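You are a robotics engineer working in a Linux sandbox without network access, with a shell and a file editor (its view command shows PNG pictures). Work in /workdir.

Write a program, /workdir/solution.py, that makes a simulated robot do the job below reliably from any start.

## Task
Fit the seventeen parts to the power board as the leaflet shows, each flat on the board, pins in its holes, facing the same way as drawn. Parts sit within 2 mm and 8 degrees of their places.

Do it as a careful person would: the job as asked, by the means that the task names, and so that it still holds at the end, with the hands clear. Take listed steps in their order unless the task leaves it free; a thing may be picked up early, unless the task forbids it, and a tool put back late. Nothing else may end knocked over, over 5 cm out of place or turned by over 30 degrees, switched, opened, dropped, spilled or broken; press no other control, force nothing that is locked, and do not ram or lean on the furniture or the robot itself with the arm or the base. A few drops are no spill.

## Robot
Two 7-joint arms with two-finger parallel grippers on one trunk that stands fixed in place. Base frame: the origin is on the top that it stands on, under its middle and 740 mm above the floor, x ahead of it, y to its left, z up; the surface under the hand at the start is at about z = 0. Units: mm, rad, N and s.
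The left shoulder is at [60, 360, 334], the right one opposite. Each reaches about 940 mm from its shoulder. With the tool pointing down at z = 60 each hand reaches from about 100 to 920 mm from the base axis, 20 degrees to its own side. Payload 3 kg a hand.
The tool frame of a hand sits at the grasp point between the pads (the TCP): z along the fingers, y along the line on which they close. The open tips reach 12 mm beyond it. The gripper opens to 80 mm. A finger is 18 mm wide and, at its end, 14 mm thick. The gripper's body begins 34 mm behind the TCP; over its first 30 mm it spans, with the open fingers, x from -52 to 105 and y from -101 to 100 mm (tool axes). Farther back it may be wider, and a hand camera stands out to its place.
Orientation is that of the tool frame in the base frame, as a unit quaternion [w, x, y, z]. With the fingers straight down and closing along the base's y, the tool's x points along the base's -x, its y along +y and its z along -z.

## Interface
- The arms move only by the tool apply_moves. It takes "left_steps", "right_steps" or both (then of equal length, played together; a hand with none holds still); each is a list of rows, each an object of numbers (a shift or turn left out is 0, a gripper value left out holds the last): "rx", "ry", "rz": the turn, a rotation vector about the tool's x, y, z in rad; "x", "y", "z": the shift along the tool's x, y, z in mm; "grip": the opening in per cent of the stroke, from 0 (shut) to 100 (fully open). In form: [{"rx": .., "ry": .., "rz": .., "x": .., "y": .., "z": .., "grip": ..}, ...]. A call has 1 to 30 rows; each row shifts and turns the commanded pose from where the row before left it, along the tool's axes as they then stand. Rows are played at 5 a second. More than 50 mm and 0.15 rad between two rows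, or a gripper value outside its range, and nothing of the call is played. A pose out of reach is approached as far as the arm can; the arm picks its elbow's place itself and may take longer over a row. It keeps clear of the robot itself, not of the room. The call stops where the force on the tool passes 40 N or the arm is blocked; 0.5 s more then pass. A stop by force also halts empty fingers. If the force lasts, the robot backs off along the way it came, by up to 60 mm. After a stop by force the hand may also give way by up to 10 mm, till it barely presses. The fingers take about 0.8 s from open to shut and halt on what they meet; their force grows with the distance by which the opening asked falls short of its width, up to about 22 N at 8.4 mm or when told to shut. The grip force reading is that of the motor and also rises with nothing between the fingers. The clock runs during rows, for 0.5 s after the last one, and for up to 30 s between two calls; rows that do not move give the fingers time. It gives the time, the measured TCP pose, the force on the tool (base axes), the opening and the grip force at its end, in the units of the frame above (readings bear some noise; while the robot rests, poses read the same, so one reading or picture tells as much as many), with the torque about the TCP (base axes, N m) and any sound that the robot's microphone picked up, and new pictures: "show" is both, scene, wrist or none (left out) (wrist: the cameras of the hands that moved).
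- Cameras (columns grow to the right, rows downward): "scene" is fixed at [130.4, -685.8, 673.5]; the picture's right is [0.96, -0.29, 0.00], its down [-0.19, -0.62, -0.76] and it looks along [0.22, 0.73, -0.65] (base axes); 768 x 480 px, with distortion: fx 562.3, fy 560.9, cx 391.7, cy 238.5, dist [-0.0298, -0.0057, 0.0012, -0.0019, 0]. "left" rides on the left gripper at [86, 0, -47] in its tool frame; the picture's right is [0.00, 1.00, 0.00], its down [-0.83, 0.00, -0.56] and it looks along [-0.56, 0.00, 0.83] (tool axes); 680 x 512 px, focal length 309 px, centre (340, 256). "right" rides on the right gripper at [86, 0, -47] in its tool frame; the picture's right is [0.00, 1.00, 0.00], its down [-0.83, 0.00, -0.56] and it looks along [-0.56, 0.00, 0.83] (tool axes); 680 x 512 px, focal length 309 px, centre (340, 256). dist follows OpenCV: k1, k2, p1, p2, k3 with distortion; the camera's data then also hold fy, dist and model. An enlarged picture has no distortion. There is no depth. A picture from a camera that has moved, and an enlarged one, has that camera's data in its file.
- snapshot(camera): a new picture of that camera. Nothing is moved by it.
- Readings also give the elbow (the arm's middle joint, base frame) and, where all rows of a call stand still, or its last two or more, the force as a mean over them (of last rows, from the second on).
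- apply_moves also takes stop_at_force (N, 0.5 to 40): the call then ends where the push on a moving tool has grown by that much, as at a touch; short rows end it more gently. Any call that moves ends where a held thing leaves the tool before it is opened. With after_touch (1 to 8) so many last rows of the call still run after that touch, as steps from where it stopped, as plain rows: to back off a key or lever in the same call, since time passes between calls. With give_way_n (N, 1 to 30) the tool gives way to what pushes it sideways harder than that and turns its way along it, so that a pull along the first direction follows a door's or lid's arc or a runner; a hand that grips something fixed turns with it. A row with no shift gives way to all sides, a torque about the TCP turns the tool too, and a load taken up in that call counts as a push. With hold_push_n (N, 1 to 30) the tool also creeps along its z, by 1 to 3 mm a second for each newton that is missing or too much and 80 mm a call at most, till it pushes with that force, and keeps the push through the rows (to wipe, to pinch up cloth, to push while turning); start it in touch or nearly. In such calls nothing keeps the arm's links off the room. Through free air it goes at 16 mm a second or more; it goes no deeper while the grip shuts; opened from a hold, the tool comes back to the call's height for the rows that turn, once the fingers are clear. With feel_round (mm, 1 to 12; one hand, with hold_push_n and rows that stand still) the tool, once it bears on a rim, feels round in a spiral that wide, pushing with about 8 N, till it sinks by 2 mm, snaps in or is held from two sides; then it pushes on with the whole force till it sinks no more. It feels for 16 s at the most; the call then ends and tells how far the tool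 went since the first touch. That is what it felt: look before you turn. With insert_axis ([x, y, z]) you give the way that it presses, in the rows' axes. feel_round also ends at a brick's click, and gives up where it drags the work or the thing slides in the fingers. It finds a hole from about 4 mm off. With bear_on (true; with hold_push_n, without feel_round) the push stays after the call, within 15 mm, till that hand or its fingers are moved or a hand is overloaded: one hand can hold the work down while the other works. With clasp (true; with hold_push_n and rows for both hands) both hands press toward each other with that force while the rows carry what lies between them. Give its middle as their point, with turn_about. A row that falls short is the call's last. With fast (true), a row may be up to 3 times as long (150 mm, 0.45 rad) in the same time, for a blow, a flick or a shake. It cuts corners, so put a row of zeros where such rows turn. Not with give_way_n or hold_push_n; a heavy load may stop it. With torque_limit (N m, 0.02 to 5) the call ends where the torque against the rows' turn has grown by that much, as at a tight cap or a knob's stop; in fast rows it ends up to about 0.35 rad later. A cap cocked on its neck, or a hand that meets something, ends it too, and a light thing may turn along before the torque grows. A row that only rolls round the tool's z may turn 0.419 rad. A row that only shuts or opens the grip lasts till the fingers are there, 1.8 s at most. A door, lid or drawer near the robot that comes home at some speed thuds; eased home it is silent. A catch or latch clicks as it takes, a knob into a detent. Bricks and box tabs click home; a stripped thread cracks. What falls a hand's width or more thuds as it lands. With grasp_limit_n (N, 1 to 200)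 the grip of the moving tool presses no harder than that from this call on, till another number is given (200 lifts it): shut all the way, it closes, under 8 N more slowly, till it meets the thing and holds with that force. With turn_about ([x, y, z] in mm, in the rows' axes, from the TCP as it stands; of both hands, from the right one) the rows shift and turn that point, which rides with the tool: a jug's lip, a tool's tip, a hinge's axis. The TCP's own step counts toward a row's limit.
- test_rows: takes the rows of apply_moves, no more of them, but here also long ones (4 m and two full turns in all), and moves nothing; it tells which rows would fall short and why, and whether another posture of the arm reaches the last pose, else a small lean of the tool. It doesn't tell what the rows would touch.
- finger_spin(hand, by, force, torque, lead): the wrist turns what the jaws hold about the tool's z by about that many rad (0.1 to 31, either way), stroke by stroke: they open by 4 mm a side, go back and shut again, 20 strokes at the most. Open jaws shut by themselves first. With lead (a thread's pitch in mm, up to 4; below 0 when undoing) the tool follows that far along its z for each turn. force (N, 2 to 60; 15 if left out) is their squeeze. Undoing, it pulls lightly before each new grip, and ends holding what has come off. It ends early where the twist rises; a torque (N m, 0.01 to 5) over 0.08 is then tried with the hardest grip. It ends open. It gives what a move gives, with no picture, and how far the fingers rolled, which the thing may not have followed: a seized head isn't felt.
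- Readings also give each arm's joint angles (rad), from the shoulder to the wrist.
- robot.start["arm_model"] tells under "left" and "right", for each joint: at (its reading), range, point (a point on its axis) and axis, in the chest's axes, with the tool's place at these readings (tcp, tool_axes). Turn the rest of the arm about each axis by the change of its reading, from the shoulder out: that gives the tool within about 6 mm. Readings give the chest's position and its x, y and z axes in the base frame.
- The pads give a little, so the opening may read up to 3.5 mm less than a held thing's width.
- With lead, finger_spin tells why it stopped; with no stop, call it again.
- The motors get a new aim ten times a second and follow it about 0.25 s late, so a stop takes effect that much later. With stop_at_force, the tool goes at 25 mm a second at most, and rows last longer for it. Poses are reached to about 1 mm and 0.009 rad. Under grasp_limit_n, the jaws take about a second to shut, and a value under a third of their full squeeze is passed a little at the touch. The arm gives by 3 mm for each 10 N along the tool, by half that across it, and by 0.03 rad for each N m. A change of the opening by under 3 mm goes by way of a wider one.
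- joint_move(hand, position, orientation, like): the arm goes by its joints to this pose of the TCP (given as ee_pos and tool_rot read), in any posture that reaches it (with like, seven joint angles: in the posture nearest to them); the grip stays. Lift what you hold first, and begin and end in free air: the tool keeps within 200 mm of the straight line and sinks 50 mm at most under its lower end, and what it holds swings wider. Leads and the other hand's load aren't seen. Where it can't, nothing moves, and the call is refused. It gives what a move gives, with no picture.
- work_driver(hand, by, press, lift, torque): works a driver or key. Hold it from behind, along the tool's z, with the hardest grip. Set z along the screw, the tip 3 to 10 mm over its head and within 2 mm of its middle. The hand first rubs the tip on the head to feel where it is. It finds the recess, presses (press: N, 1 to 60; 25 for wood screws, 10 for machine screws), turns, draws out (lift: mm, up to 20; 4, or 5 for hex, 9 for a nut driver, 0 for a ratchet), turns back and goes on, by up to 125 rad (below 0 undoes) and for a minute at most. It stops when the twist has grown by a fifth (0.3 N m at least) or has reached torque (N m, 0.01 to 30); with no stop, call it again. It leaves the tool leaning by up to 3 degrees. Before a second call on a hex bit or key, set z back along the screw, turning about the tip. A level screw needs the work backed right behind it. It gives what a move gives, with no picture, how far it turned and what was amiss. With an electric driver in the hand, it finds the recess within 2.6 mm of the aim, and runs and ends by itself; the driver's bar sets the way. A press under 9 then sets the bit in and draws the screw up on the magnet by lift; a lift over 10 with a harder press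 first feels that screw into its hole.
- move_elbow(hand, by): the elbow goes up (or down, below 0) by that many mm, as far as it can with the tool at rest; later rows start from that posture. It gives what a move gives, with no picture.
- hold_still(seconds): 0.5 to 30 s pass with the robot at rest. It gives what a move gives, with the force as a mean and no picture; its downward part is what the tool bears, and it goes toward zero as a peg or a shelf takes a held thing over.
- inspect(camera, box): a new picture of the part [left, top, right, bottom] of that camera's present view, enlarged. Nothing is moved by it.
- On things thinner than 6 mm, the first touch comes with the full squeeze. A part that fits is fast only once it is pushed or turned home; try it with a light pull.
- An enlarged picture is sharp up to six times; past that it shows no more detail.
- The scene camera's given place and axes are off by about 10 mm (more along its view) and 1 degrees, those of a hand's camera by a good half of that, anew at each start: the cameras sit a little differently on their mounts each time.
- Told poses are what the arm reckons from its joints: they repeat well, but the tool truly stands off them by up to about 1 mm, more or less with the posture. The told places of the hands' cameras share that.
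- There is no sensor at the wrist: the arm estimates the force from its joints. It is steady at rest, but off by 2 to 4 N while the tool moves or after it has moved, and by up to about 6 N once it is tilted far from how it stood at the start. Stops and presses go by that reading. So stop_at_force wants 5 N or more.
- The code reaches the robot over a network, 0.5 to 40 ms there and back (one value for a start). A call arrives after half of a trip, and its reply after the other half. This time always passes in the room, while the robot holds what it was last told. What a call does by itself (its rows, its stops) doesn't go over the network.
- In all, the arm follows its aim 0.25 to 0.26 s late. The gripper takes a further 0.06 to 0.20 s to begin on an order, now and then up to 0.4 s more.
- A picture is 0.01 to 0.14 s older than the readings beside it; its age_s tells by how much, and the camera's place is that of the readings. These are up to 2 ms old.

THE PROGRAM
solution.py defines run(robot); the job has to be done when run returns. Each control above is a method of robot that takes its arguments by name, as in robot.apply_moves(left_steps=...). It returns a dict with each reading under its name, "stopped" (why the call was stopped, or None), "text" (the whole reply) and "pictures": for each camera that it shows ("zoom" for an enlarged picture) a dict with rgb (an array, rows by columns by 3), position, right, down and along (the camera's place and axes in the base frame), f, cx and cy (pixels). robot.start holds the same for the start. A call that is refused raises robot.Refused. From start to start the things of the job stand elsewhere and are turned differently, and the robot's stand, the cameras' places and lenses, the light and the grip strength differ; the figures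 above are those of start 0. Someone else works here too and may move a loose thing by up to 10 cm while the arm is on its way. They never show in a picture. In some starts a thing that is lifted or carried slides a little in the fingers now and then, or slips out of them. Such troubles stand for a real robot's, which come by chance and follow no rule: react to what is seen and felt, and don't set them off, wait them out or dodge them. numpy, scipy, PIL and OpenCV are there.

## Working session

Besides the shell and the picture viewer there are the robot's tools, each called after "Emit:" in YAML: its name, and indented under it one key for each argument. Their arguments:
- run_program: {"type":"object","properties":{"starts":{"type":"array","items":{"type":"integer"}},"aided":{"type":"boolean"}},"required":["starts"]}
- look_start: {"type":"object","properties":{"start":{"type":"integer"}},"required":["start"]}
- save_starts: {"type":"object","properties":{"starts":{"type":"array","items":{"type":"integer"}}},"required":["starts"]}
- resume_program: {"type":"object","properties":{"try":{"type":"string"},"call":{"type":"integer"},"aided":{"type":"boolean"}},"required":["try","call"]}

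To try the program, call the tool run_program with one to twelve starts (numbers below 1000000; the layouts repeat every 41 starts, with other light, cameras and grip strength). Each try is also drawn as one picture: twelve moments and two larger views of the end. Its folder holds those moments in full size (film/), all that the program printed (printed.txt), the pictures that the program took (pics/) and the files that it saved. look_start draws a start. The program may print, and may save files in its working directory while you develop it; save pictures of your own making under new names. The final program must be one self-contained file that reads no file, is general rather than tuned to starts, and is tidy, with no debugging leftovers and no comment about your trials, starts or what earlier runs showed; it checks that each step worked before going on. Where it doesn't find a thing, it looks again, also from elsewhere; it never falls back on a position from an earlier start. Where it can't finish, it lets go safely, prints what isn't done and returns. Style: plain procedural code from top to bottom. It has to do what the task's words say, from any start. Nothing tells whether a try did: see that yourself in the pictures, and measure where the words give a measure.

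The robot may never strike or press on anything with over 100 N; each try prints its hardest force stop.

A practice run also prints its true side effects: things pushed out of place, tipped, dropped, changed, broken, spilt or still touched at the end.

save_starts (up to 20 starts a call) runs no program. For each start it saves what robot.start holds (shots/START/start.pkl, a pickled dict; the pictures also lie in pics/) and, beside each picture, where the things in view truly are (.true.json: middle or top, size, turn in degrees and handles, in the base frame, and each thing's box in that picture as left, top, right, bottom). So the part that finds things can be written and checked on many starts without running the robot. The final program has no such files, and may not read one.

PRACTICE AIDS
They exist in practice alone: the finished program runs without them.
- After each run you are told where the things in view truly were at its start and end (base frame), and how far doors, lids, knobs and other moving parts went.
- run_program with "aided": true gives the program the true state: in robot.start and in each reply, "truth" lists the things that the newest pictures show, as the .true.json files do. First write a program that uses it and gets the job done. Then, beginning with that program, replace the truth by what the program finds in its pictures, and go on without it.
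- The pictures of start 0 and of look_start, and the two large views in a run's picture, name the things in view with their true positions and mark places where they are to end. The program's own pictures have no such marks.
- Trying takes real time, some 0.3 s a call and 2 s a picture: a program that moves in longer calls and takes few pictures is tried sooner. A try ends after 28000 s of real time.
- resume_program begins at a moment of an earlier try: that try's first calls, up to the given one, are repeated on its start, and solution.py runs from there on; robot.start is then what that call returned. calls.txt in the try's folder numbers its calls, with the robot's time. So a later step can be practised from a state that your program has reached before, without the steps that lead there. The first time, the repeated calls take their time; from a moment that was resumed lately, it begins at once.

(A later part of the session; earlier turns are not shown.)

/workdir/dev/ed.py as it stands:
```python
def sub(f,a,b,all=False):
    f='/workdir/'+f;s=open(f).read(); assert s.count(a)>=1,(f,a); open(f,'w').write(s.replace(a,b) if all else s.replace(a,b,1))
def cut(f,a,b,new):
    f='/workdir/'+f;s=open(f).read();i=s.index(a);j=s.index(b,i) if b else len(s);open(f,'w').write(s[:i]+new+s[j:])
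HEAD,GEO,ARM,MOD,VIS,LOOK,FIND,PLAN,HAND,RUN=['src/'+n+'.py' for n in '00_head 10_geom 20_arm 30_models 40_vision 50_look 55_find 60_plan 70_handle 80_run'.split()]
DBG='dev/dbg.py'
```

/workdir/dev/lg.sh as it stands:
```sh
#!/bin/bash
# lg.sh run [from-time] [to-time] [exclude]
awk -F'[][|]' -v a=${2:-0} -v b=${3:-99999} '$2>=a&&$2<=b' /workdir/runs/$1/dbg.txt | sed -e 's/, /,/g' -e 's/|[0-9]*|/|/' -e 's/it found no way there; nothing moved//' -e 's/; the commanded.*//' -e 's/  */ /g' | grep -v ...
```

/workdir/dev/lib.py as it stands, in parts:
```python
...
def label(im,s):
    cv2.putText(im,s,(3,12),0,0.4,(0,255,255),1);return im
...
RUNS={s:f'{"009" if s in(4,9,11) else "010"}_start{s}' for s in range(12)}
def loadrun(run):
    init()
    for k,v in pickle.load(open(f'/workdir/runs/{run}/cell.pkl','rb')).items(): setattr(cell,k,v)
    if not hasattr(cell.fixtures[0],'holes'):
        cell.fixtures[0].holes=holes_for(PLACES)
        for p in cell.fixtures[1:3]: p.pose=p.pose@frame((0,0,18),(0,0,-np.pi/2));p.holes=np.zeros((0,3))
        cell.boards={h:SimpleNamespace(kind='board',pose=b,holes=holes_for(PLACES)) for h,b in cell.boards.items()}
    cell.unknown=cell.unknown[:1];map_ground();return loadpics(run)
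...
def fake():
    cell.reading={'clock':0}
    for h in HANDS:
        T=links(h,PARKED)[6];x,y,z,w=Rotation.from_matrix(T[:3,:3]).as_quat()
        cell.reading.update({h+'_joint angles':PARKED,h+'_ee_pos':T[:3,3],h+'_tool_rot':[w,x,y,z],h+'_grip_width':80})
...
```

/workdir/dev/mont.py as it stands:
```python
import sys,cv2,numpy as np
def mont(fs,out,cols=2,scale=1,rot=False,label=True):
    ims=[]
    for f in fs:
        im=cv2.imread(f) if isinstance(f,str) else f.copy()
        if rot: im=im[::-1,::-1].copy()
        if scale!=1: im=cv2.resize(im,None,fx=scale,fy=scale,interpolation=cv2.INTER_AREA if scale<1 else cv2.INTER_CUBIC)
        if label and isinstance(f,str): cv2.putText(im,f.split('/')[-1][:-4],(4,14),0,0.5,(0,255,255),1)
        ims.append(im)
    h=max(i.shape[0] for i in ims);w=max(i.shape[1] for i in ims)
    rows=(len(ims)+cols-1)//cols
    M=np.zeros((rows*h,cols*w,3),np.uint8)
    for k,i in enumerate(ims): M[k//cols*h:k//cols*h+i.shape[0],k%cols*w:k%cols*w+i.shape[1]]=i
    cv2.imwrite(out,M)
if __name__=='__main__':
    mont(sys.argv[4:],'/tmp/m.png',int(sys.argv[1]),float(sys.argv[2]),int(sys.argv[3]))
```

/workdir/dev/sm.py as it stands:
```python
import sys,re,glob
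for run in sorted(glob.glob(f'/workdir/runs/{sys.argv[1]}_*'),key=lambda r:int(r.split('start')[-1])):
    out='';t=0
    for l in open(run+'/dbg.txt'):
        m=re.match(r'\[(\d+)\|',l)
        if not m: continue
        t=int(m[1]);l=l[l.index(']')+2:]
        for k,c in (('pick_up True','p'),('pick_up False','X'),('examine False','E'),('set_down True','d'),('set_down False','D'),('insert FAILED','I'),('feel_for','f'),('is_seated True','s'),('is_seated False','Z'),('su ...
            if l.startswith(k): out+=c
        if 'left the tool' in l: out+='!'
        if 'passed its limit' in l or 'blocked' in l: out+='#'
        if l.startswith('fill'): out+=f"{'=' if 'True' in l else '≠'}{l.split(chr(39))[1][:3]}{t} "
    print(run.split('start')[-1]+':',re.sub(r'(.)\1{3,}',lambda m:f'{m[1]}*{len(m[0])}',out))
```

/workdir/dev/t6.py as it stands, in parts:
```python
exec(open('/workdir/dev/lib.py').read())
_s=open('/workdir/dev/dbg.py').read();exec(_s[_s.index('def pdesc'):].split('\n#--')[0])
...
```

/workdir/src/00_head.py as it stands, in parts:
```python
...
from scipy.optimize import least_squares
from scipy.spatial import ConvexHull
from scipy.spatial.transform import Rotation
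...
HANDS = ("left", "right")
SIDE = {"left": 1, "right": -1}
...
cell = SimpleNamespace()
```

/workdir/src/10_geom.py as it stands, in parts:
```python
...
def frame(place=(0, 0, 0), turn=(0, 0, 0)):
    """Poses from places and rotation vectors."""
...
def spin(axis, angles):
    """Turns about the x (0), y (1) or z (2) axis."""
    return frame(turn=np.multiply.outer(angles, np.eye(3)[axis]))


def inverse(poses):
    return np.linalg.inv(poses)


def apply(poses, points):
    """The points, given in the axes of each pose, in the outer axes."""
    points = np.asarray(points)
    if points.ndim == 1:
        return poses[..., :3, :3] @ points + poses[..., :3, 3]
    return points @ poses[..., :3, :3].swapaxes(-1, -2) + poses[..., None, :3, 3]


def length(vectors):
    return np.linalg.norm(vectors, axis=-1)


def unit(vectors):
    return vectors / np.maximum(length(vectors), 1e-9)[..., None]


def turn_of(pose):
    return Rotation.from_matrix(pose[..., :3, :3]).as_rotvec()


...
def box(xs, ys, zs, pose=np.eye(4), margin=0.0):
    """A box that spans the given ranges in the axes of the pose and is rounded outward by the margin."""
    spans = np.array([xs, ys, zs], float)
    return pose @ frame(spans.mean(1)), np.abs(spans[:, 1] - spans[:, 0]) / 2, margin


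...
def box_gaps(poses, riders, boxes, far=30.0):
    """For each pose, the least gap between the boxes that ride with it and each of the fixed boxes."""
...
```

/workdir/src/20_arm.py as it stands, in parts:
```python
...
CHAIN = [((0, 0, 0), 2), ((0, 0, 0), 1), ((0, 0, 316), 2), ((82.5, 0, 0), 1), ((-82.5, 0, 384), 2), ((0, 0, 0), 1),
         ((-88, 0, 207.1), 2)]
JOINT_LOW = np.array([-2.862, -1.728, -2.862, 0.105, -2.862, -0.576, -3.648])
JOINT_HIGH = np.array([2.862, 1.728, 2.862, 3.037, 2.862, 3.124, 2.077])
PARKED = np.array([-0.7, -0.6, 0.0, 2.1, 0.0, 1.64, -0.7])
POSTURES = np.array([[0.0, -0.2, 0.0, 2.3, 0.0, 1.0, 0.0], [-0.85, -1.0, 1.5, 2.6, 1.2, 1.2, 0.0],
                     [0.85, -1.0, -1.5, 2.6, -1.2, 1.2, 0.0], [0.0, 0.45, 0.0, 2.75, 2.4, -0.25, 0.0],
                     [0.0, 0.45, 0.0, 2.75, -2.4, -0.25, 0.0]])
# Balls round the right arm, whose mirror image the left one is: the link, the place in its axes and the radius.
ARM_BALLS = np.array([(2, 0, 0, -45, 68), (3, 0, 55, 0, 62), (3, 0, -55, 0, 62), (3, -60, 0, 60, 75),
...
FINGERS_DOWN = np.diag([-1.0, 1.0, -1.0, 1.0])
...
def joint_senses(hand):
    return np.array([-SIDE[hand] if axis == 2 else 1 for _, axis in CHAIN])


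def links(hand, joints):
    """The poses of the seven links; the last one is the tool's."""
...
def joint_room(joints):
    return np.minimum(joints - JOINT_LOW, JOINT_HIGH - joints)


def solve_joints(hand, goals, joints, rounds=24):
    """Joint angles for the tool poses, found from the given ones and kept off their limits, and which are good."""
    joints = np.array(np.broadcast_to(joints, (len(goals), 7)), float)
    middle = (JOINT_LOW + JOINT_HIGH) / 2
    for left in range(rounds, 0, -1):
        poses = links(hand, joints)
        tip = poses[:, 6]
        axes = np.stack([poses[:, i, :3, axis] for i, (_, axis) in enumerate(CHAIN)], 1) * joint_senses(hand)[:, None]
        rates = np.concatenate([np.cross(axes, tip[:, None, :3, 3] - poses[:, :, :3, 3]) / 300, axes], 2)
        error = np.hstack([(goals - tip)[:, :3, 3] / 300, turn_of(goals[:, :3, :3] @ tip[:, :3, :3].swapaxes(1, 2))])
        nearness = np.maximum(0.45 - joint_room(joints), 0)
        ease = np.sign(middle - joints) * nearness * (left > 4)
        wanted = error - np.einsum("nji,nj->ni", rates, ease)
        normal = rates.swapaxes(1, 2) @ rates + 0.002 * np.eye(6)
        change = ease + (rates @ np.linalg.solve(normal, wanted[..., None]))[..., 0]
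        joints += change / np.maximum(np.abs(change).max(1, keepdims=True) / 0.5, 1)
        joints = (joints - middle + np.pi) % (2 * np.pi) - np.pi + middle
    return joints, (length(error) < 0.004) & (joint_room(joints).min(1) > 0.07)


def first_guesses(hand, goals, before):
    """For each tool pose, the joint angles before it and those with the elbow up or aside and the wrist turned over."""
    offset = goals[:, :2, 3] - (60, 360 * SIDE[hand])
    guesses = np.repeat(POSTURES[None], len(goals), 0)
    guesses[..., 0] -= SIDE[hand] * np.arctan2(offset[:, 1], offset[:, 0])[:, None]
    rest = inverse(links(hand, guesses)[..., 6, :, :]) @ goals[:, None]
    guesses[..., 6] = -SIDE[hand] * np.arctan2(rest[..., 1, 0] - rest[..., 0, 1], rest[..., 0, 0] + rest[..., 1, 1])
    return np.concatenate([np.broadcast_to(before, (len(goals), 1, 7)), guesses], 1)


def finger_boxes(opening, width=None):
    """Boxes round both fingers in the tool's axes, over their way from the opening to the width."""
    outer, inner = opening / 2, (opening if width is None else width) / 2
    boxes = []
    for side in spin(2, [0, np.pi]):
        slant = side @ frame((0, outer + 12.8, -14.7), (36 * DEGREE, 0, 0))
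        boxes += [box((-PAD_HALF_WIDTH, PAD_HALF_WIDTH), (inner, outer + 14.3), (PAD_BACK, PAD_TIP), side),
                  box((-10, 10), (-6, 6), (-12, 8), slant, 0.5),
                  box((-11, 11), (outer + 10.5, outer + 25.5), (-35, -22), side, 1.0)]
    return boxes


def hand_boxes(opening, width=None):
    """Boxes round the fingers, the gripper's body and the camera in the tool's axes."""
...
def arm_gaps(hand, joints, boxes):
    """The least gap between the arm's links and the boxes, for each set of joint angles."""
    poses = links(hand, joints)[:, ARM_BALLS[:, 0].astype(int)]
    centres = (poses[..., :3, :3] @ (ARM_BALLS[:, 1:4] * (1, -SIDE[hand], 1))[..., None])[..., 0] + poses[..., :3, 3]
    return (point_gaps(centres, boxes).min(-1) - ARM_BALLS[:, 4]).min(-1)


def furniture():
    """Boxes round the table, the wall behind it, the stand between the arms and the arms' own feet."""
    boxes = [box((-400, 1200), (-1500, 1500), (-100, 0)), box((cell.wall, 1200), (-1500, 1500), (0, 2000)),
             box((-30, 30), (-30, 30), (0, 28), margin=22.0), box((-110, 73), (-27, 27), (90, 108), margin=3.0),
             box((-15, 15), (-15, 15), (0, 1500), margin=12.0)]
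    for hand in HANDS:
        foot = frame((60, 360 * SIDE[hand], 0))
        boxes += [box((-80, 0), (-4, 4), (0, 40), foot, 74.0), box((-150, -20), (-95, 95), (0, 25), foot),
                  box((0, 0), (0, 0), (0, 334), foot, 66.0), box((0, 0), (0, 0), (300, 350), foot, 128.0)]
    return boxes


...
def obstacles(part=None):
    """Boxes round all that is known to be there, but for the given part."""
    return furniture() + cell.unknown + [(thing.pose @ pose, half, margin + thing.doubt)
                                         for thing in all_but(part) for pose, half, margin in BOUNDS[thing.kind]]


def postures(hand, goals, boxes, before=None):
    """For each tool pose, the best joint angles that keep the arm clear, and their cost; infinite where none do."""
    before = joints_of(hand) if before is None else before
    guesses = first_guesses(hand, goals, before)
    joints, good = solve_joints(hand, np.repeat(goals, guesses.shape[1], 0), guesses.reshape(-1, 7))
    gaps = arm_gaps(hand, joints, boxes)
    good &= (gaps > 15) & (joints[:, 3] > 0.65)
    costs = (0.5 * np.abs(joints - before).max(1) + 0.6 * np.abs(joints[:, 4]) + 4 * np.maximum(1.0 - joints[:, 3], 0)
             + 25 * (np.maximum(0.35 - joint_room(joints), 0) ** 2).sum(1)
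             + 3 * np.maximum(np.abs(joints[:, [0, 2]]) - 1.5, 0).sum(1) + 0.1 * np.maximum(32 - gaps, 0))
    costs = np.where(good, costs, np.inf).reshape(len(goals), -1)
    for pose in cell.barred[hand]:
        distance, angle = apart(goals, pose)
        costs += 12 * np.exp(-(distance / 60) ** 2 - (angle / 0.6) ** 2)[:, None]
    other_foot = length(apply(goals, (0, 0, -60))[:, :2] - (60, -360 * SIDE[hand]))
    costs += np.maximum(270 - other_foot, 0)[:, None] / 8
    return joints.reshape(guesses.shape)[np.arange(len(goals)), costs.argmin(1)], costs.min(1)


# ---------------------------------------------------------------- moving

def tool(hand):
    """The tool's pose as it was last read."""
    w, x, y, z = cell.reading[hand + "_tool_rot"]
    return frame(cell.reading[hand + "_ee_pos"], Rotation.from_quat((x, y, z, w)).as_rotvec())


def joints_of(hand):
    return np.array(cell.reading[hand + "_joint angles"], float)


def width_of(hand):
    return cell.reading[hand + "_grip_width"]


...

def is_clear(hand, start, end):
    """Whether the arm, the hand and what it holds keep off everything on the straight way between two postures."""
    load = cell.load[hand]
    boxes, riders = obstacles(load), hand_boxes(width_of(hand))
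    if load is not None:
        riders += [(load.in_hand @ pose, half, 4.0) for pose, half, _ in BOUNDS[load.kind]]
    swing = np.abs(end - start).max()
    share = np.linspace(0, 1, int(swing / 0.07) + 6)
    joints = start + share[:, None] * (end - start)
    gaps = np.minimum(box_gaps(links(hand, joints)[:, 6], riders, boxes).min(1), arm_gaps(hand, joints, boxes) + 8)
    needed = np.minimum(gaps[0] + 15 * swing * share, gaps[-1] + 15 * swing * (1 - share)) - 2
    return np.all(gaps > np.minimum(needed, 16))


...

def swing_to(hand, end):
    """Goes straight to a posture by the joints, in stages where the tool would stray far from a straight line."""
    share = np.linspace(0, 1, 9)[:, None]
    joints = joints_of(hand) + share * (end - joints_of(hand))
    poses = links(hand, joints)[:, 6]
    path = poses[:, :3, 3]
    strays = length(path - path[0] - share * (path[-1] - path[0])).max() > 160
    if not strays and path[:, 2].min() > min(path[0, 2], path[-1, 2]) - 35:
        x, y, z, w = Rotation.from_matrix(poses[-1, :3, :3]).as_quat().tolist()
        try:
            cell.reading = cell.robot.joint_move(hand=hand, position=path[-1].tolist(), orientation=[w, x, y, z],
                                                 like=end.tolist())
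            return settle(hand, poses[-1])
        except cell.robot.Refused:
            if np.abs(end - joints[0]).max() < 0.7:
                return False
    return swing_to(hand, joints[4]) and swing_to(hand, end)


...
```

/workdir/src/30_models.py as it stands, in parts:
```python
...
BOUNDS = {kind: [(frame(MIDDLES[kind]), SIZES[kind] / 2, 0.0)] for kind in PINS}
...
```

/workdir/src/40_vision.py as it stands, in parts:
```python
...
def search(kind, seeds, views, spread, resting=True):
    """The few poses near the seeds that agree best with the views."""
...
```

```bash
cd /workdir; python3 dev/sm.py 014 | cut -c1-420; dev/lg.sh 014_start4 100 420 | head -40
```

```text
0: VwXps=buz155 pRdps=whi227 pdps=red297 pdps=ter381 wXpdps=ter458 wXwXwXwXwXRRXwXwXwXNRRXpdpd≠ter634 wXwXwXwXwXwXXpZ=rel726 ps=rel760 wXRRXRRRXwXwXw*4pdpwIwIwIRspwIspwIwIspRs=rel970 ps=cho1002 X*12≠fil1247 X*7
1: VRRRXwXps=buz188 pdpIfIdps=whi333 pdps=red393 wXpRdps=ter481 RRXpfhfhIspRs=ter614 pdpdpdpdwXwXXpdpdpwDdpdpd≠ter896 ps=rel926 ps=rel953 wwXwXRRXwXwXwXwXpRRdpfZ=rel1163 pfs=cho1200 pdps=fil1278 RXpfs=fil1366 pR
3: VwXwXwXps=buz175 pdpRIRIdpIRs=whi282 RRXwXwXRXwXNRXRXNwXNRXwXNpdNE≠red584 pdps=ter649 pdpsps=ter759 pdpffhIZEpwDRdpfspRfs=ter1037 ps=rel1066 ps=rel1099 pwIwIwIwIwDwDRRXwXwXps=rel1194 ps=cho1224 pfs=fil1274 wXpfs=fil1345 ps=tra1379 wX
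4: VpRdps=buz206 ps=whi260 wXwXwXXRRXwX*7≠red606 pRdw*97XpRdw*97Xw*97Xw*97XwwpdwX#XwXps=ter807 pdpdpdpdpdpdpdpdpdpdpspwDRRDwIwDwDwD≠ter1176 pdRXpdwXpdpdpdwXwX
5: Vps=buz151 pRdps=whi227 pdps=red304 pdp!Ipfs=ter408 pdps=ter474 pdpfZpRs=ter600 RRXwXps=rel648 pRs=rel690 wXpRRIRs=rel747 ps=cho776 pdps=fil844 pdpfs=fil923 pRfs=tra965 pRRRs=can1014 pfs=can1066 X*10
6: VwXRXwXpdpfs=buz234 pdpI0VEVEEVEVEEVEEVEE≠whi975 wXwXwXRRXRRXhhXhhXhhXhhXwXwXwX≠red1178 RRXpdpZ=ter1266 pRRs=ter1311 wXRRXwXRRXwXpwDwDwDwDwDwD
7: Vps=buz156 ps=whi181 ps=red216 pdps=ter278 pZ=ter326 pdpfswXpRs=ter441 ps=rel476 wXps=rel519 wwXwXwXRRXwXwXps=rel594 pRs=cho633 pdps=fil705 pdps=fil765 ps=tra803 RXpdp!IpRs=can903 pRRDdps=can990 pdpZVEVEVE
8: Vps=buz148 pdpRs=whi228 pdps=red288 ps=ter320 pdpRs=ter379 pdpspRRs=ter482 pRIRI0ps=rel550 wpRs=rel598 pdpfZEps=rel718 wXps=cho760 pdps=fil824 ps=fil867 p!IVpdp!Ip!DVpdps=tra1177 ps=can1216 ps=can1250 ps=hea1291 pdps=hea1366 
9: VwXwXwXwXpdpfs=buz224 pRdps=whi298 wwp!Ipffs=red393 RRXpdps=ter478 ps=ter514 RRpwDwDwDwDwDdpffIffIffIswXpwIffIfhfhIffhIfhfhIRspfs=ter1021 ps=rel1060 ps=rel1097 wXwXwXwXps=rel1171 ps=cho1210 ps=fil1244 RRXwXRXwXwXwwwXwwXwX
10: Vpfs=buz159 pdpIdps=whi273 ps=red313 pdpZ=ter385 Epdpdps=ter484 pdpffIffIffIspRs=ter740 ps=rel779 pwDdps=rel861 X*12≠rel1174 ps=cho1200 pRRs=fil1248 pdpRRffs=fil1339 pRZ=tra1389 
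11: wVwXwXps=buz170 pdpfs=whi243 pdps=red305 pdpfspwIspRRfs=ter439 wpdpfspwIwIspRIIRspRIspdpffIsps=ter753 pRIIspRRIRIspRRRIRIRRspIIspIIspwIdpZ=ter1041 !Xp#I#IZhXps=rel1128 EEEXE*5XEE≠rel1396 
[145|34] pick_up True #82 lay2 c20.4 w10/15 t45,0>-34 q[0.76] w9.1
[145|35] low_way NONE
[147|35] REFUSED 93 joint_move right [0.78,-0.84,0.71,2.87,0.19,1.74,-0.51] [0.02,0.96,1.11,2.27,-2.13,0.69,1.61] [248.0,170.0,79.0]
[157|35] set_down True white [254,181,29]t90y-121
[157|35] -- move 99 buzzer[327,-137,11]t4y-43
[190|38] pick_up True #109 BOARD c6.1 w17/17 t-23,1>-23 l0 q[0.76] w15.6
[202|41] touch_down [ 0.2 -0.5 1.5] F[-1.2,-0.5,4.7] 
[204|42] press_home [-0.1 -0.6 -0.1] F[-1.8,1.4,2.8] w15.6
[206|43] fill ==== True ('buzzer',58,0)
[206|43] -- move 135 white [254,181,29]t90y-121
[239|47] pick_up True #148 BOARD c8.2 w10/10 t-40,1>46 l-3 q[0.3] w9.1
[253|50] touch_down [-0.5 -0.5 2.6] F[-1.9,-1.0,1.0] stop
[258|51] press_home [0.6 2.3 0. ] F[-1.2,0.4,0.3] w9.1
[260|52] fill ==== True ('white socket',95,-29)
[260|52] -- move 177 red so[180,-238,7]t179y-39
[270|54] find_way NONE right [-0.07,0.25,1.24,2.73,2.51,-0.4,-1.92] [0.88,0.42,0.34,2.69,2.52,-0.5,0.22] [ 195.2 -159.8 98.8] [ 180.6 -232.4 55.4]
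[270|54] pick_up False #182 lay2 c21.9 w14/17 t-22,0>48 q[] w31.2
[270|54] -- move 183 red so[181,-238,6]t178y144
[278|56] find_way NONE right [0.32,0.11,-0.09,2.85,0.2,0.77,0.04] [0.85,0.42,0.36,2.7,2.53,-0.5,-2.91] [ 276. -294.4 54.8] [ 180.4 -236. 56.9]
[278|56] pick_up False #188 lay2 c23.4 w14/17 t22,0>-34 q[] w31.2
[278|56] -- move 189 red so[180,-238,6]t180y144
[294|60] find_way NONE right [0.59,0.14,-0.25,2.81,0.73,0.76,0.18] [0.6,0.29,0.53,2.81,2.49,-0.34,0.35] [ 293.2 -232.4 53.9] [ 180.4 -234.3 56.5]
[294|60] pick_up False #198 lay2 c27.6 w14/18 t-11,0>48 q[] w26.2
[294|60] -- move 199 red so[180,-237,7]t172y-37
[335|65] look_again [ 180. -237. 7.] 17 new ['red so[180,-238,7]t175y-37']
[335|65] pick_up False #206 lay2 c30.4 w14/17 t23,-0>-34 q[0.61,0.44,0.53] w22.8
[335|65] -- move 221 red so[180,-238,7]t175y-37
[344|67] REFUSED 228 joint_move left [0.89,-0.45,0.0,2.15,0.0,1.45,-0.35] [1.16,0.13,0.21,2.26,0.14,0.38,-0.32] [180.0,-232.0,256.0]
[345|67] REFUSED 230 joint_move left [0.99,-0.16,0.14,2.2,0.08,0.92,-0.34] [1.16,0.13,0.21,2.26,0.14,0.38,-0.32] [180.0,-232.0,256.0]
[345|67] pick_up False #225 lay2 c25.7 w14/17 t-22,-0>48 q[] w31.9
[345|67] -- move 230 red so[180,-237,7]t178y143
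[357|69] find_way NONE right [-0.23,-0.14,1.22,2.93,0.49,0.59,-0.0] [0.85,0.42,0.36,2.7,2.53,-0.5,-2.91] [ 217.3 -146.5 79.8] [ 180.4 -236.8 57.2]
[357|69] pick_up False #236 lay2 c27.2 w14/18 t23,0>-34 q[] w31.2
[357|69] -- move 237 red so[180,-238,7]t176y143
[405|74] look_again [ 180. -238. 6.] 17 new ['red so[179,-237,8]t164y139']
[405|74] pick_up False #245 lay2 c30.4 w14/17 t22,0>-34 q[0.65,0.29,0.78] w22.8
[405|74] -- move 261 red so[179,-237,8]t164y139
```

```bash
cd /workdir; cp -r src /tmp/src_bak2; cat > /tmp/e.py <<'E'
exec(open('/workdir/dev/ed.py').read())
sub(ARM,'''                  box((0, 0), (0, 0), (0, 334), foot, 66.0), box((0, 0), (0, 0), (300, 350), foot, 128.0)]''',
'''                  box((0, 0), (0, 0), (0, 334), foot, 66.0), box((0, 0), (0, 0), (0, 334), foot, 100.0),
                  box((0, 0), (0, 0), (300, 350), foot, 133.0)]''')
sub(ARM,'''the stand between the arms and the arms' own feet."""''','''the stand, the arms' feet and the room that the arms leave them."""''')
sub(ARM,'''[0.85, -1.0, -1.5, 2.6, -1.2, 1.2, 0.0], [0.0, 0.45, 0.0, 2.75, 2.4, -0.25, 0.0],
                     [0.0, 0.45, 0.0, 2.75, -2.4, -0.25, 0.0]])''','''[0.85, -1.0, -1.5, 2.6, -1.2, 1.2, 0.0]])''')
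sub(ARM,''' and those with the elbow up or aside and the wrist turned over."""''',''' and those with the elbow up or to either side."""''')
sub(ARM,'''good &= (gaps > 15) & (joints[:, 3] > 0.65)''','''good &= (gaps > 15) & (joints[:, 3] > 0.65) & (np.abs(joints[:, 4]) < 2.0)''')
E
python3 /tmp/e.py; time python3 dev/t6.py worst
```

```text
0 terminal [203. 419.   6.] t91 ['r None', 'l lay2 c22.8 w22/28 t44,-8>45'] 1.6s
0 relay    [220. 308.  10.] t99 ['r lay2 c24.9 w29/33 t34,0>34', 'l None'] 3.1s
1 terminal [161. 467.   7.] t89 ['r None', 'l lay2 c21.6 w22/23 t45,-7>45'] 1.2s
1 relay    [186. 227.   8.] t91 ['r lay2 c22.4 w29/32 t-22,-0>-22', 'l None'] 3.6s
1 can capa [ 147. -251.   11.] t90 ['l lay2 c26.4 w37/37 t45,-0>-34', 'r lay2 c21.1 w37/37 t45,-0>-34'] 1.3s
2 terminal [240. 288.   9.] t108 ['r lay2 c22.9 w23/27 t11,-0>11', 'l None'] 3.5s
2 heat sin [194. 238.   7.] t90 ['r lay2 c23.0 w42/42 t-11,-0>-11', 'l None'] 4.0s
3 red sock [ 190. -318.    5.] t91 ['l None', 'r None'] 4.0s
4 red sock [ 180. -238.    7.] t178 ['l lay2 c28.4 w14/17 t23,0>-34'] 0.9s
4 can capa [ 104. -173.   12.] t94 ['l lay2 c26.3 w37/37 t22,-4>22', 'r lay2 c21.9 w37/40 t33,-8>34'] 3.7s
4 heat sin [ 99. 135.   7.] t90 ['r lay2 c22.5 w35/43 t11,0>11', 'l lay2 c21.8 w42/55 t34,0>34'] 1.5s
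5 relay    [213. 377.  13.] t2 ['r BOARD c23.8 w15/28 t45,0>45 l-0'] 0.3s
6 red sock [ 187. -333.    5.] t90 ['l None', 'r None'] 2.8s
6 terminal [207. 324.   6.] t90 ['r lay2 c28.1 w22/22 t35,-0>34', 'l None'] 2.4s
9 terminal [185. 276.   7.] t94 ['r lay2 c24.7 w23/27 t34,0>34', 'l lay2 c22.0 w22/22 t44,-4>38'] 1.0s
9 film cap [ 216. -308.    6.] t93 ['l lay2 c27.7 w25/25 t31,-3>34', 'r None'] 2.8s
11 transfor [ 194. -336.   17.] t90 ['l lay2 c30.3 w25/36 t-22,-0>-23', 'r None'] 2.2s
11 can capa [ 165. -422.   11.] t89 ['l None', 'r None'] 3.0s
11 heat sin [ 209. -234.    7.] t91 ['l lay2 c23.3 w42/42 t-17,-1>-15', 'r lay2 c22.1 w35/49 t56,0>48'] 1.2s
204 123 0.841811505018496
real	1m41.205s
user	2m48.477s
sys	0m3.117s
```

```bash
cd /workdir; cat > /tmp/e.py <<'E'
exec(open('/workdir/dev/ed.py').read())
cut(ARM,'POSTURES = ','# Balls round','SWIVELS = np.radians(np.arange(-180, 180, 3))\n')
cut(ARM,'def solve_joints','def finger_boxes','''def in_range(joints):
    middle = (JOINT_LOW + JOINT_HIGH) / 2
    return (joints - middle + np.pi) % (2 * np.pi) - np.pi + middle


def solve_near(hand, goals, joints):
    """Joint angles for the tool poses, near the given ones, and which of them are good."""
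    for _ in range(7):
        poses = links(hand, joints)
        tip = poses[:, 6]
        axes = np.stack([poses[:, i, :3, axis] for i, (_, axis) in enumerate(CHAIN)], 1) * joint_senses(hand)[:, None]
        rates = np.concatenate([np.cross(axes, tip[:, None, :3, 3] - poses[:, :, :3, 3]) / 300, axes], 2)
        error = np.hstack([(goals - tip)[:, :3, 3] / 300, turn_of(goals[:, :3, :3] @ tip[:, :3, :3].swapaxes(1, 2))])
        change = (rates @ np.linalg.solve(rates.swapaxes(1, 2) @ rates + 0.002 * np.eye(6), error[..., None]))[..., 0]
        joints = joints + change / np.maximum(np.abs(change).max(1, keepdims=True) / 0.5, 1)
    return joints, (length(error) < 0.01) & (joint_room(joints).min(1) > 0.05)


def solve_all(hand, goals):
    """For each tool pose, the joint angles with the wrist in steps all round the tool's axis; NaN where there are none."""
    x, y, z = apply(inverse(goals), (60, 360 * SIDE[hand], 334)).T[..., None]
    roll = SWIVELS - np.arctan2(y, x)
    # The shoulder's place from the wrist: in the axes of the link after the wrist, then in those of the forearm.
    x, y, z = np.hypot(x, y) * np.cos(SWIVELS) - 88, np.hypot(x, y) * np.sin(SWIVELS), z + 207.1
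    upper, fore = complex(316, 82.5), complex(384, 82.5)
    with np.errstate(invalid="ignore"):
        bend = np.arccos((x ** 2 + y ** 2 + z ** 2 - abs(upper) ** 2 - abs(fore) ** 2) / abs(2 * upper * fore))
        bend += np.angle(upper * fore)
        back = -upper * np.exp(-1j * bend) - fore.conjugate()
        twist = np.arcsin(-y / back.imag)
    twist = np.stack([twist, np.pi - twist])
    pitch = np.arctan2(back.imag * np.cos(twist), back.real) - np.arctan2(x, z)
    joints = in_range(np.stack(np.broadcast_arrays(0, 0, 0, bend, twist, pitch, roll), -1) * joint_senses(hand))
    branch, goal, swivel = np.nonzero(joint_room(joints).min(-1) > 0)
    turns = goals[goal, :3, :3] @ links(hand, joints[branch, goal, swivel])[:, 6, :3, :3].swapaxes(1, 2)
    found = np.full((len(goals), 2, 2, len(SWIVELS), 7), np.nan)
    for index, sign in enumerate((1, -1)):
        shoulder = np.c_[np.arctan2(sign * turns[:, 1, 2], sign * turns[:, 0, 2]),
                         sign * np.arccos(np.clip(turns[:, 2, 2], -1, 1)),
                         np.arctan2(sign * turns[:, 2, 1], -sign * turns[:, 2, 0])] * joint_senses(hand)[:3]
        found[goal, index, branch, swivel] = np.c_[shoulder, joints[branch, goal, swivel, 3:]]
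    return found.reshape(len(goals), -1, 7)


''')
cut(ARM,'def postures','# ---------------------------------------------------------------- moving','''def postures(hand, goals, boxes, before=None):
    """For each tool pose, the best joint angles that keep the arm clear, and their cost; infinite where none do."""
    before = joints_of(hand) if before is None else before
    found = solve_all(hand, goals)
    usable = np.isfinite(found[..., 0])
    joints, costs = found[usable], np.full(usable.shape, np.inf)
    strain = np.where(joint_room(joints) > 0.07, 25 * np.maximum(0.35 - joint_room(joints), 0) ** 2, np.inf).sum(1)
    costs[usable] = (strain + 0.5 * np.abs(joints - before).max(1) + 0.6 * np.abs(joints[:, 4])
                     + 8 * np.maximum(1.0 - joints[:, 3], 0) + np.maximum(np.abs(joints[:, :5:2]) - 1.5, 0) @ (3, 3, 8))
    for ranked in np.argsort(costs, 1).T:
        best = np.where(usable, np.inf, costs).min(1)
        open_goals = np.nonzero(costs[np.arange(len(goals)), ranked] < best)[0]
        if not len(open_goals):
            break
        at = open_goals, ranked[open_goals]
        gaps = arm_gaps(hand, found[at], boxes)
        costs[at] += np.where((gaps > 15) & (found[at][:, 3] > 0.65), 0.1 * np.maximum(32 - gaps, 0), np.inf)
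        usable[at] = False
    joints, costs = found[np.arange(len(goals)), costs.argmin(1)], costs.min(1)
    for distance, angle in (apart(goals, pose) for pose in cell.barred[hand]):
        costs += 12 * np.exp(-(distance / 60) ** 2 - (angle / 0.6) ** 2)
    other_foot = length(apply(goals, (0, 0, -60))[:, :2] - (60, -360 * SIDE[hand]))
    return joints, costs + np.maximum(270 - other_foot, 0) / 8


''')
sub(ARM,'usable = np.isfinite(found[..., 0])\n    joints, costs = found[usable], np.full(usable.shape, np.inf)','unchecked = np.isfinite(found[..., 0])\n    joints, costs = found[unchecked], np.full(unchecked.shape, np.inf)')
sub(ARM,'costs[usable] = (strain','costs[unchecked] = (strain')
sub(ARM,'                     + 8 * np.maximum(1.0','                        + 8 * np.maximum(1.0')
sub(ARM,'np.where(usable, np.inf, costs)','np.where(unchecked, np.inf, costs)')
sub(ARM,'usable[at] = False','unchecked[at] = False')
cut(ARM,'def is_clear','def swing_to','''def clearances(hand, joints):
    """The least gap round the arm, the hand and what it holds in each posture."""
    load = cell.load[hand]
    boxes, riders = obstacles(load), hand_boxes(width_of(hand))
    if load is not None:
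        riders += [(load.in_hand @ pose, half, 4.0) for pose, half, _ in BOUNDS[load.kind]]
    return np.minimum(box_gaps(links(hand, joints)[:, 6], riders, boxes).min(1), arm_gaps(hand, joints, boxes) + 3)


def is_clear(hand, start, end):
    """Whether the straight way between two postures keeps off everything, or draws away from it at its ends."""
    swing = np.abs(end - start).max()
    share = np.linspace(0, 1, int(swing / 0.07) + 6)
    gaps = clearances(hand, start + share[:, None] * (end - start))
    needed = np.minimum(gaps[0] + 15 * swing * share, gaps[-1] + 15 * swing * (1 - share)) - 2
    return np.all(gaps > np.minimum(needed, 16))


def low_way(hand, end):
    """Postures a short way apart, in which the tool keeps near the straight line and no higher than it needs to."""
    start = joints_of(hand)
    first, last = links(hand, [start, end])[:, 6, :3, 3]
    share = np.linspace(0, 1, int(max(length(last - first) / 75, np.abs(end - start).max() / 0.6)) + 2)[:, None]
    joints, line = start + share * (end - start), first + share * (last - first)
    least = min(*clearances(hand, [start, end]), 18) - 2
    for rise, bulge in itertools.product((0, 25, 50, 90, 150), (0, 0.5, 1)):
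        goals = links(hand, joints)[:, 6]
        goals[:, :3, 3] = line + (goals[:, :3, 3] - line) * (bulge, bulge, 0) + (0, 0, rise)
        way, good = solve_near(hand, goals, joints)
        way = [start, *way, end] if rise else list(way)
        if good.all() and clearances(hand, way).min() > least and all(is_clear(hand, *leg) for leg in zip(way, way[1:])):
            return way[1:]
    return None


def shortest_way(hand, nodes):
    """The quickest clear way from the first of the postures to the second, by way of any others."""
    times, clear = np.abs(nodes[:, None] - nodes).max(2) + 0.5, set()
    for _ in range(400):
        totals, previous = dijkstra(times, indices=1, return_predecessors=True)
        if totals[0] == np.inf:
            break
        route = [0]
        while route[-1] != 1:
            leg = route[-1], previous[route[-1]]
            if leg not in clear and not is_clear(hand, *nodes[list(leg)]):
                times[leg] = times[leg[::-1]] = 0
                break
            clear.add(leg)
            route.append(leg[1])
        else:
            return list(nodes[route[1:]])
    return None


def find_way(hand, end):
    """Postures to pass, so that the hand and what it holds get to the end without touching anything."""
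    ends = np.array([joints_of(hand), end])
    poses = links(hand, ends)[:, 6]
    outward = unit((poses[:, :3, 3] - (60, 360 * SIDE[hand], 0)) * (1, 1, 0))
    lifts = [frame(outward * out + (0, 0, up)) @ poses for out, up in ((0, 70), (0, 200), (60, 50), (160, 200))]
    lifted, good = solve_near(hand, np.concatenate(lifts), np.tile(ends, (len(lifts), 1)))
    headings = [*np.clip(ends[:, 0] + 0.6 * ends[:, 2], -1.2, 0.9), 0.0]
    stops = np.array([*lifted[good], *[(heading, -0.45, 0, 2.15, 0, 1.45, roll) for heading in headings for roll in ends[:, 6]]])
    for scatter in ([0], [0, 0.15, 0.3, 0.5]):
        tried = np.concatenate([stops + cell.random.normal(size=stops.shape) * spread for spread in scatter])
        way = shortest_way(hand, np.r_[ends, tried[(clearances(hand, tried) > 14) & (joint_room(tried).min(1) > 0.05)]])
        if way:
            return way
    return None


''')
sub(HEAD,'from scipy.spatial import ConvexHull','from scipy.sparse.csgraph import dijkstra\nfrom scipy.spatial import ConvexHull')
E
python3 /tmp/e.py; cat > /tmp/p4.py <<'E'
exec(open('/workdir/dev/lib.py').read())
loadrun(RUNS[3]);fake()
rng=np.random.default_rng(0)
for h in HANDS:
    q=rng.uniform(JOINT_LOW+.3,JOINT_HIGH-.3,(300,7));q[:,3]=rng.uniform(.9,2.9,300);G=links(h,q)[:,6]
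    t=time.time();F=solve_all(h,G);print(time.time()-t)
    ok=np.isfinite(F[...,0]);P=links(h,F[ok])[:,6];d,a=apart(P,np.repeat(G[:,None],F.shape[1],1)[ok]);print(ok.sum(1).mean(),d.max(),a.max(),np.quantile(np.nanmin(np.abs(F-q[:,None]).max(2),1),[.5,.9,1]))
G=frame(rng.uniform((150,-600,30),(550,200,60),(1000,3)))@spin(2,rng.uniform(0,6.3,1000))@FINGERS_DOWN@spin(1,rng.uniform(-.5,.8,1000))
t=time.time();J,c=postures('right',G,obstacles());print(time.time()-t,np.isfinite(c).mean(),np.quantile(c[np.isfinite(c)],[.1,.5,.9]),(abs(J[np.isfinite(c),4])>1.8).mean())
print(J[:8],c[:8])
t=time.time();n=0;L=[]
ok=np.isfinite(c)&(box_gaps(G,hand_boxes(30),obstacles()).min(1)>5);cell.reading['right_grip_width']=30;I=np.nonzero(ok)[0]
for a,b in zip(I[:150],I[1:]):
    cell.reading['right_joint angles']=J[a];w=find_way('right',J[b]);L.append(len(w) if w else 0)
    if not w: print(J[a],G[a,:3,3],J[b],G[b,:3,3])
print(np.bincount(L),time.time()-t)
E
python3 /tmp/p4.py;  time python3 dev/t6.py worst
```

```text
0.041373252868652344
141.56666666666666 1.4728918505413173e-11 3.6500241499888574e-08 [0.03 0.16 1.19]
0.03690195083618164
142.71333333333334 2.8502383643730675e-11 3.6500241499888574e-08 [0.04 0.23 1.54]
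0.28609633445739746 0.848 [0.71 1.33 7.12] 0.11556603773584906
[[-0.09  0.36  0.2   2.46  0.    0.31 -1.36]
 [ 0.16  0.44  0.69  2.63  0.    0.05 -1.2 ]
 [  nan   nan   nan   nan   nan   nan   nan]
 [-0.37  0.44  0.98  2.94 -0.31  0.27 -2.08]
 [-0.61  0.59  0.88  2.7   0.   -0.04 -1.41]
 [  nan   nan   nan   nan   nan   nan   nan]
 [-0.34  0.83  1.32  2.74 -1.24  1.16 -2.75]
 [ 0.81  0.47 -0.95  2.76  0.    0.1  -1.54]] [0.67 0.79  inf 2.51 0.84  inf 1.85 0.91]
[-0.69  0.49  0.38  2.27  0.    0.58 -2.32] [ 544.63 -485.89   49.78] [ 1.15  0.18 -0.31  2.84 -2.34  0.15 -3.35] [ 211.   -149.92   39.28]
[ 1 14 83 49  3] 3.9060754776000977
0 terminal [203. 419.   6.] t91 ['r None', 'l lay2 c21.4 w23/26 t-11,0>-11'] 1.2s
1 terminal [161. 467.   7.] t89 ['r None', 'l lay2 c22.2 w22/22 t-15,-1>-15'] 0.8s
1 can capa [ 147. -251.   11.] t90 ['l lay2 c26.3 w37/37 t45,-0>-34', 'r lay2 c21.0 w37/37 t45,-0>-34'] 1.5s
3 red sock [ 190. -318.    5.] t91 ['l lay2 c27.5 w14/18 t-22,0>-22', 'r lay2 c24.1 w14/18 t-22,0>-22'] 0.8s
4 can capa [ 104. -173.   12.] t94 ['l lay2 c24.0 w22/22 t-6,20>-11', 'r lay2 c23.6 w37/37 t-7,4>-7'] 2.5s
6 terminal [207. 324.   6.] t90 ['r lay2 c24.9 w22/22 t35,-0>34', 'l lay2 c21.6 w22/22 t39,-0>38'] 0.9s
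9 film cap [ 216. -308.    6.] t93 ['l lay2 c24.6 w25/25 t31,-3>34', 'r lay2 c21.6 w25/25 t35,-3>38'] 1.1s
11 transfor [ 194. -336.   17.] t90 ['l lay2 c25.4 w25/25 t-18,-0>-19', 'r lay2 c21.2 w25/25 t-18,-0>-19'] 0.7s
11 can capa [ 165. -422.   11.] t89 ['l None', 'r lay2 c26.2 w22/29 t-22,-6>-23'] 2.9s
204 127 0.5574836006351546
real	1m2.692s
user	2m1.175s
sys	0m0.942s
```

```bash
cd /workdir; dev/lg.sh 014_start0 1002 1080 'xxx' | head -16; echo; dev/lg.sh 014_start5 1066 1160 xxx | head -16; echo; dev/lg.sh 014_start10 861 930 xxx | head -14; echo; dev/lg.sh 014_start4 294 336 xxx
```

```text
[1002|211] is_seated True [0.19,0.16] ERR[-0.1,0.1,-1.4]t0y-1
[1002|211] fill ==== True ('choke',22,-3)
[1002|211] -- move 781 film c[216,-92,6]t91y9
[1008|213] examine True l film c[201,-93,6]t91y40 q0.43 l19 moved [16.0,16.0] ERR[-0.2,0.7,-0.1]t1y-86
[1016|214] touch_down [-0.1 0.1 15.8] F[-2.0,-0.2,3.3] stop
[1022|216] look_again [201. -93. 6.] 17 new ['film c[199,-91,6]t91y-17','can ca[173,-68,11]t91y-46']
[1022|216] pick_up False #785 BOARD c11.7 w26/26 t-27,-1>55 l-9 q[0.8,0.74,0.77,0.15,0.02,0.79,0.81] w32.2
[1022|216] -- move 795 film c[199,-91,6]t91y-17
[1028|218] examine True l film c[200,-92,6]t91y-174 q0.52 l16 moved [1.0,9.0] ERR[-0.4,0.9,0.4]t1y60
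[1033|219] touch_down [-1.1 -0.2 13.9] F[-0.9,-0.6,2.3] stop
[1042|221] look_again [200. -92. 6.] 17 new ['film c[200,-93,6]t91y-131','can ca[173,-69,11]t90y-47']
[1042|221] pick_up False #799 BOARD c12.1 w26/26 t-23,-4>56 l-12 q[0.69,0.73,0.67,0.16,0.01,0.81,0.79] w32.2
[1042|221] -- move 809 film c[200,-93,6]t91y-131
[1047|223] examine True l film c[200,-93,6]t90y-168 q0.83 l14 moved [1.0,1.0] ERR[-0.6,0.7,-0.3]t0y66
[1056|224] touch_down [-0.5 0. 16.1] F[-1.1,-1.7,3.7] stop
[1062|226] look_again [200. -93. 6.] 17 new ['film c[200,-92,6]t91y-21','can ca[173,-68,11]t90y-46']

[1066|200] is_seated True [0.44,0.34] ERR[0.2,0.1,-0.6]t0y2
[1066|200] fill ==== True ('can capacitor',75,49)
[1066|200] -- move 824 heat s[221,306,16]t90y-175
[1077|202] examine True l heat s[219,305,15]t90y180 q0.56 l17 moved [3.0,6.0] ERR[-1.1,-0.4,-0.1]t0y-0
[1091|205] look_again [219. 305. 15.] 17 new ['heat s[218,304,16]t89y178']
[1091|205] pick_up False #830 lay2 c20.6 w42/42 t47,-0>-11 q[0.67,0.47,0.48] w56.3
[1091|205] -- move 842 heat s[218,304,16]t89y178
[1097|207] examine True l heat s[219,304,15]t90y179 q0.51 l25 moved [1.0,2.0] ERR[-0.5,-0.7,0.1]t0y0
[1111|210] look_again [219. 304. 15.] 17 new ['heat s[219,302,13]t90y179']
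[1111|210] pick_up False #846 lay2 c20.6 w42/42 t47,-0>-11 q[0.67,0.31,0.47,0.41,0.3,0.43,0.68] w56.3
[1111|210] -- move 858 heat s[219,302,13]t90y179
[1117|212] examine True l heat s[218,302,13]t90y179 q0.56 l27 moved [0.0,1.0] ERR[-0.7,-0.1,-0.4]t0y0
[1137|215] look_again [218. 302. 13.] 17 new ['heat s[219,301,13]t90y180']
[1137|215] pick_up False #862 lay2 c20.3 w42/42 t43,-0>48 q[0.6,0.59,0.38] w56.3
[1137|215] -- move 876 heat s[219,301,13]t90y180
[1150|217] examine True l heat s[218,301,13]t90y180 q0.55 l23 moved [1.0,0.0] ERR[-0.7,0.3,-0.5]t0y-0

[861|155] is_seated True [0.54,0.05] ERR[-0.8,-0.4,-1.0]t0y-0
[861|155] fill ==== True ('relay',-54,-3)
[861|155] -- move 615 relay[377,183,8]t90y-24
[878|157] examine True r relay[378,183,8]t90y-44 q0.48 l23 moved [1.0,0.0] ERR[1.5,0.7,0.1]t0y-29
[886|158] touch_down [-0.4 -0.1 3.7] F[0.5,-1.1,3.0] stop
[890|160] look_again [378. 183. 8.] 17 new ['relay[377,183,8]t89y37']
[890|160] pick_up False #623 lay2 c17.3 w29/29 t4,-1>4 q[0.66,0.53,0.59,0.41,0.39] w36.4
[890|160] -- move 634 relay[377,183,8]t89y37
[904|164] examine True r relay[377,183,8]t91y-112 q0.45 l17 moved [1.0,3.0] ERR[1.4,0.9,0.5]t1y-97
[913|165] touch_down [0.1 0.4 3.5] F[-1.6,-0.5,3.5] stop
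[918|167] look_again [377. 183. 8.] 17 new ['relay[377,184,8]t89y103']
[918|167] pick_up False #643 lay2 c17.2 w29/29 t5,-0>4 q[0.61,0.5,0.56,0.42,0.36] w34.2
[918|167] -- move 653 relay[377,184,8]t89y103
[926|169] examine True r relay[377,183,8]t91y-86 q0.45 l23 moved [1.0,3.0] ERR[1.4,0.7,0.1]t1y-71

[294|60] find_way NONE right [0.59,0.14,-0.25,2.81,0.73,0.76,0.18] [0.6,0.29,0.53,2.81,2.49,-0.34,0.35] [ 293.2 -232.4 53.9] [ 180.4 -234.3 56.5]
[294|60] pick_up False #198 lay2 c27.6 w14/18 t-11,0>48 q[] w26.2
[294|60] -- move 199 red so[180,-237,7]t172y-37
[306|62] examine True l red so[180,-237,7]t179y-37 q0.60 l19 moved [1.0,7.0] ERR[0.0,-0.4,-0.2]t-1y-0
[335|65] look_again [ 180. -237. 7.] 17 new ['red so[180,-238,7]t175y-37']
[335|65] pick_up False #206 lay2 c30.4 w14/17 t23,-0>-34 q[0.61,0.44,0.53] w22.8
[335|65] -- move 221 red so[180,-238,7]t175y-37
```

```bash
cd /workdir; cat > dev/see.py <<'E'
# see.py run t0 t1 [tagregex] : montage of the pictures between two clocks
exec(open('/workdir/dev/lib.py').read())
import re
run=sys.argv[1];a,b=float(sys.argv[2]),float(sys.argv[3]);pat=sys.argv[4] if len(sys.argv)>4 else '.'
L=[e for e in pickle.load(open(f'/workdir/runs/{run}/log.pkl','rb')) if a<=e['clock']<=b and re.search(pat,e['tag'])][:int(sys.argv[5]) if len(sys.argv)>5 else 6]
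ims=[]
for e in L:
    im=cv2.imread(f'/workdir/runs/{run}/'+e['file'])[::-1,::-1];im=np.clip(im*(120/max(np.median(im),30)),0,255).astype(np.uint8)
    ims.append(label(cv2.resize(im,(425,320),interpolation=cv2.INTER_AREA),f"{e['file']} {e['tag']} {e['clock']:.0f}"))
while len(ims)%3: ims.append(ims[0]*0)
cv2.imwrite(sys.argv[6] if len(sys.argv)>6 else '/tmp/m.png',np.vstack([np.hstack(ims[i:i+3]) for i in range(0,len(ims),3)]))
E
python3 dev/see.py 014_start0 1023 1034 'exam|pick' 3 /tmp/a.png; python3 dev/see.py 014_start10 865 887 'exam|pick' 3 /tmp/b.png; python3 dev/see.py 014_start4 300 330 'exam|pick' 3 /tmp/c.png; python3 -c "
import cv2,numpy as np
cv2.imwrite('/tmp/m.png',np.vstack([cv2.imread(f'/tmp/{n}.png') for n in 'abc']))"
```

```text
(no output)
```

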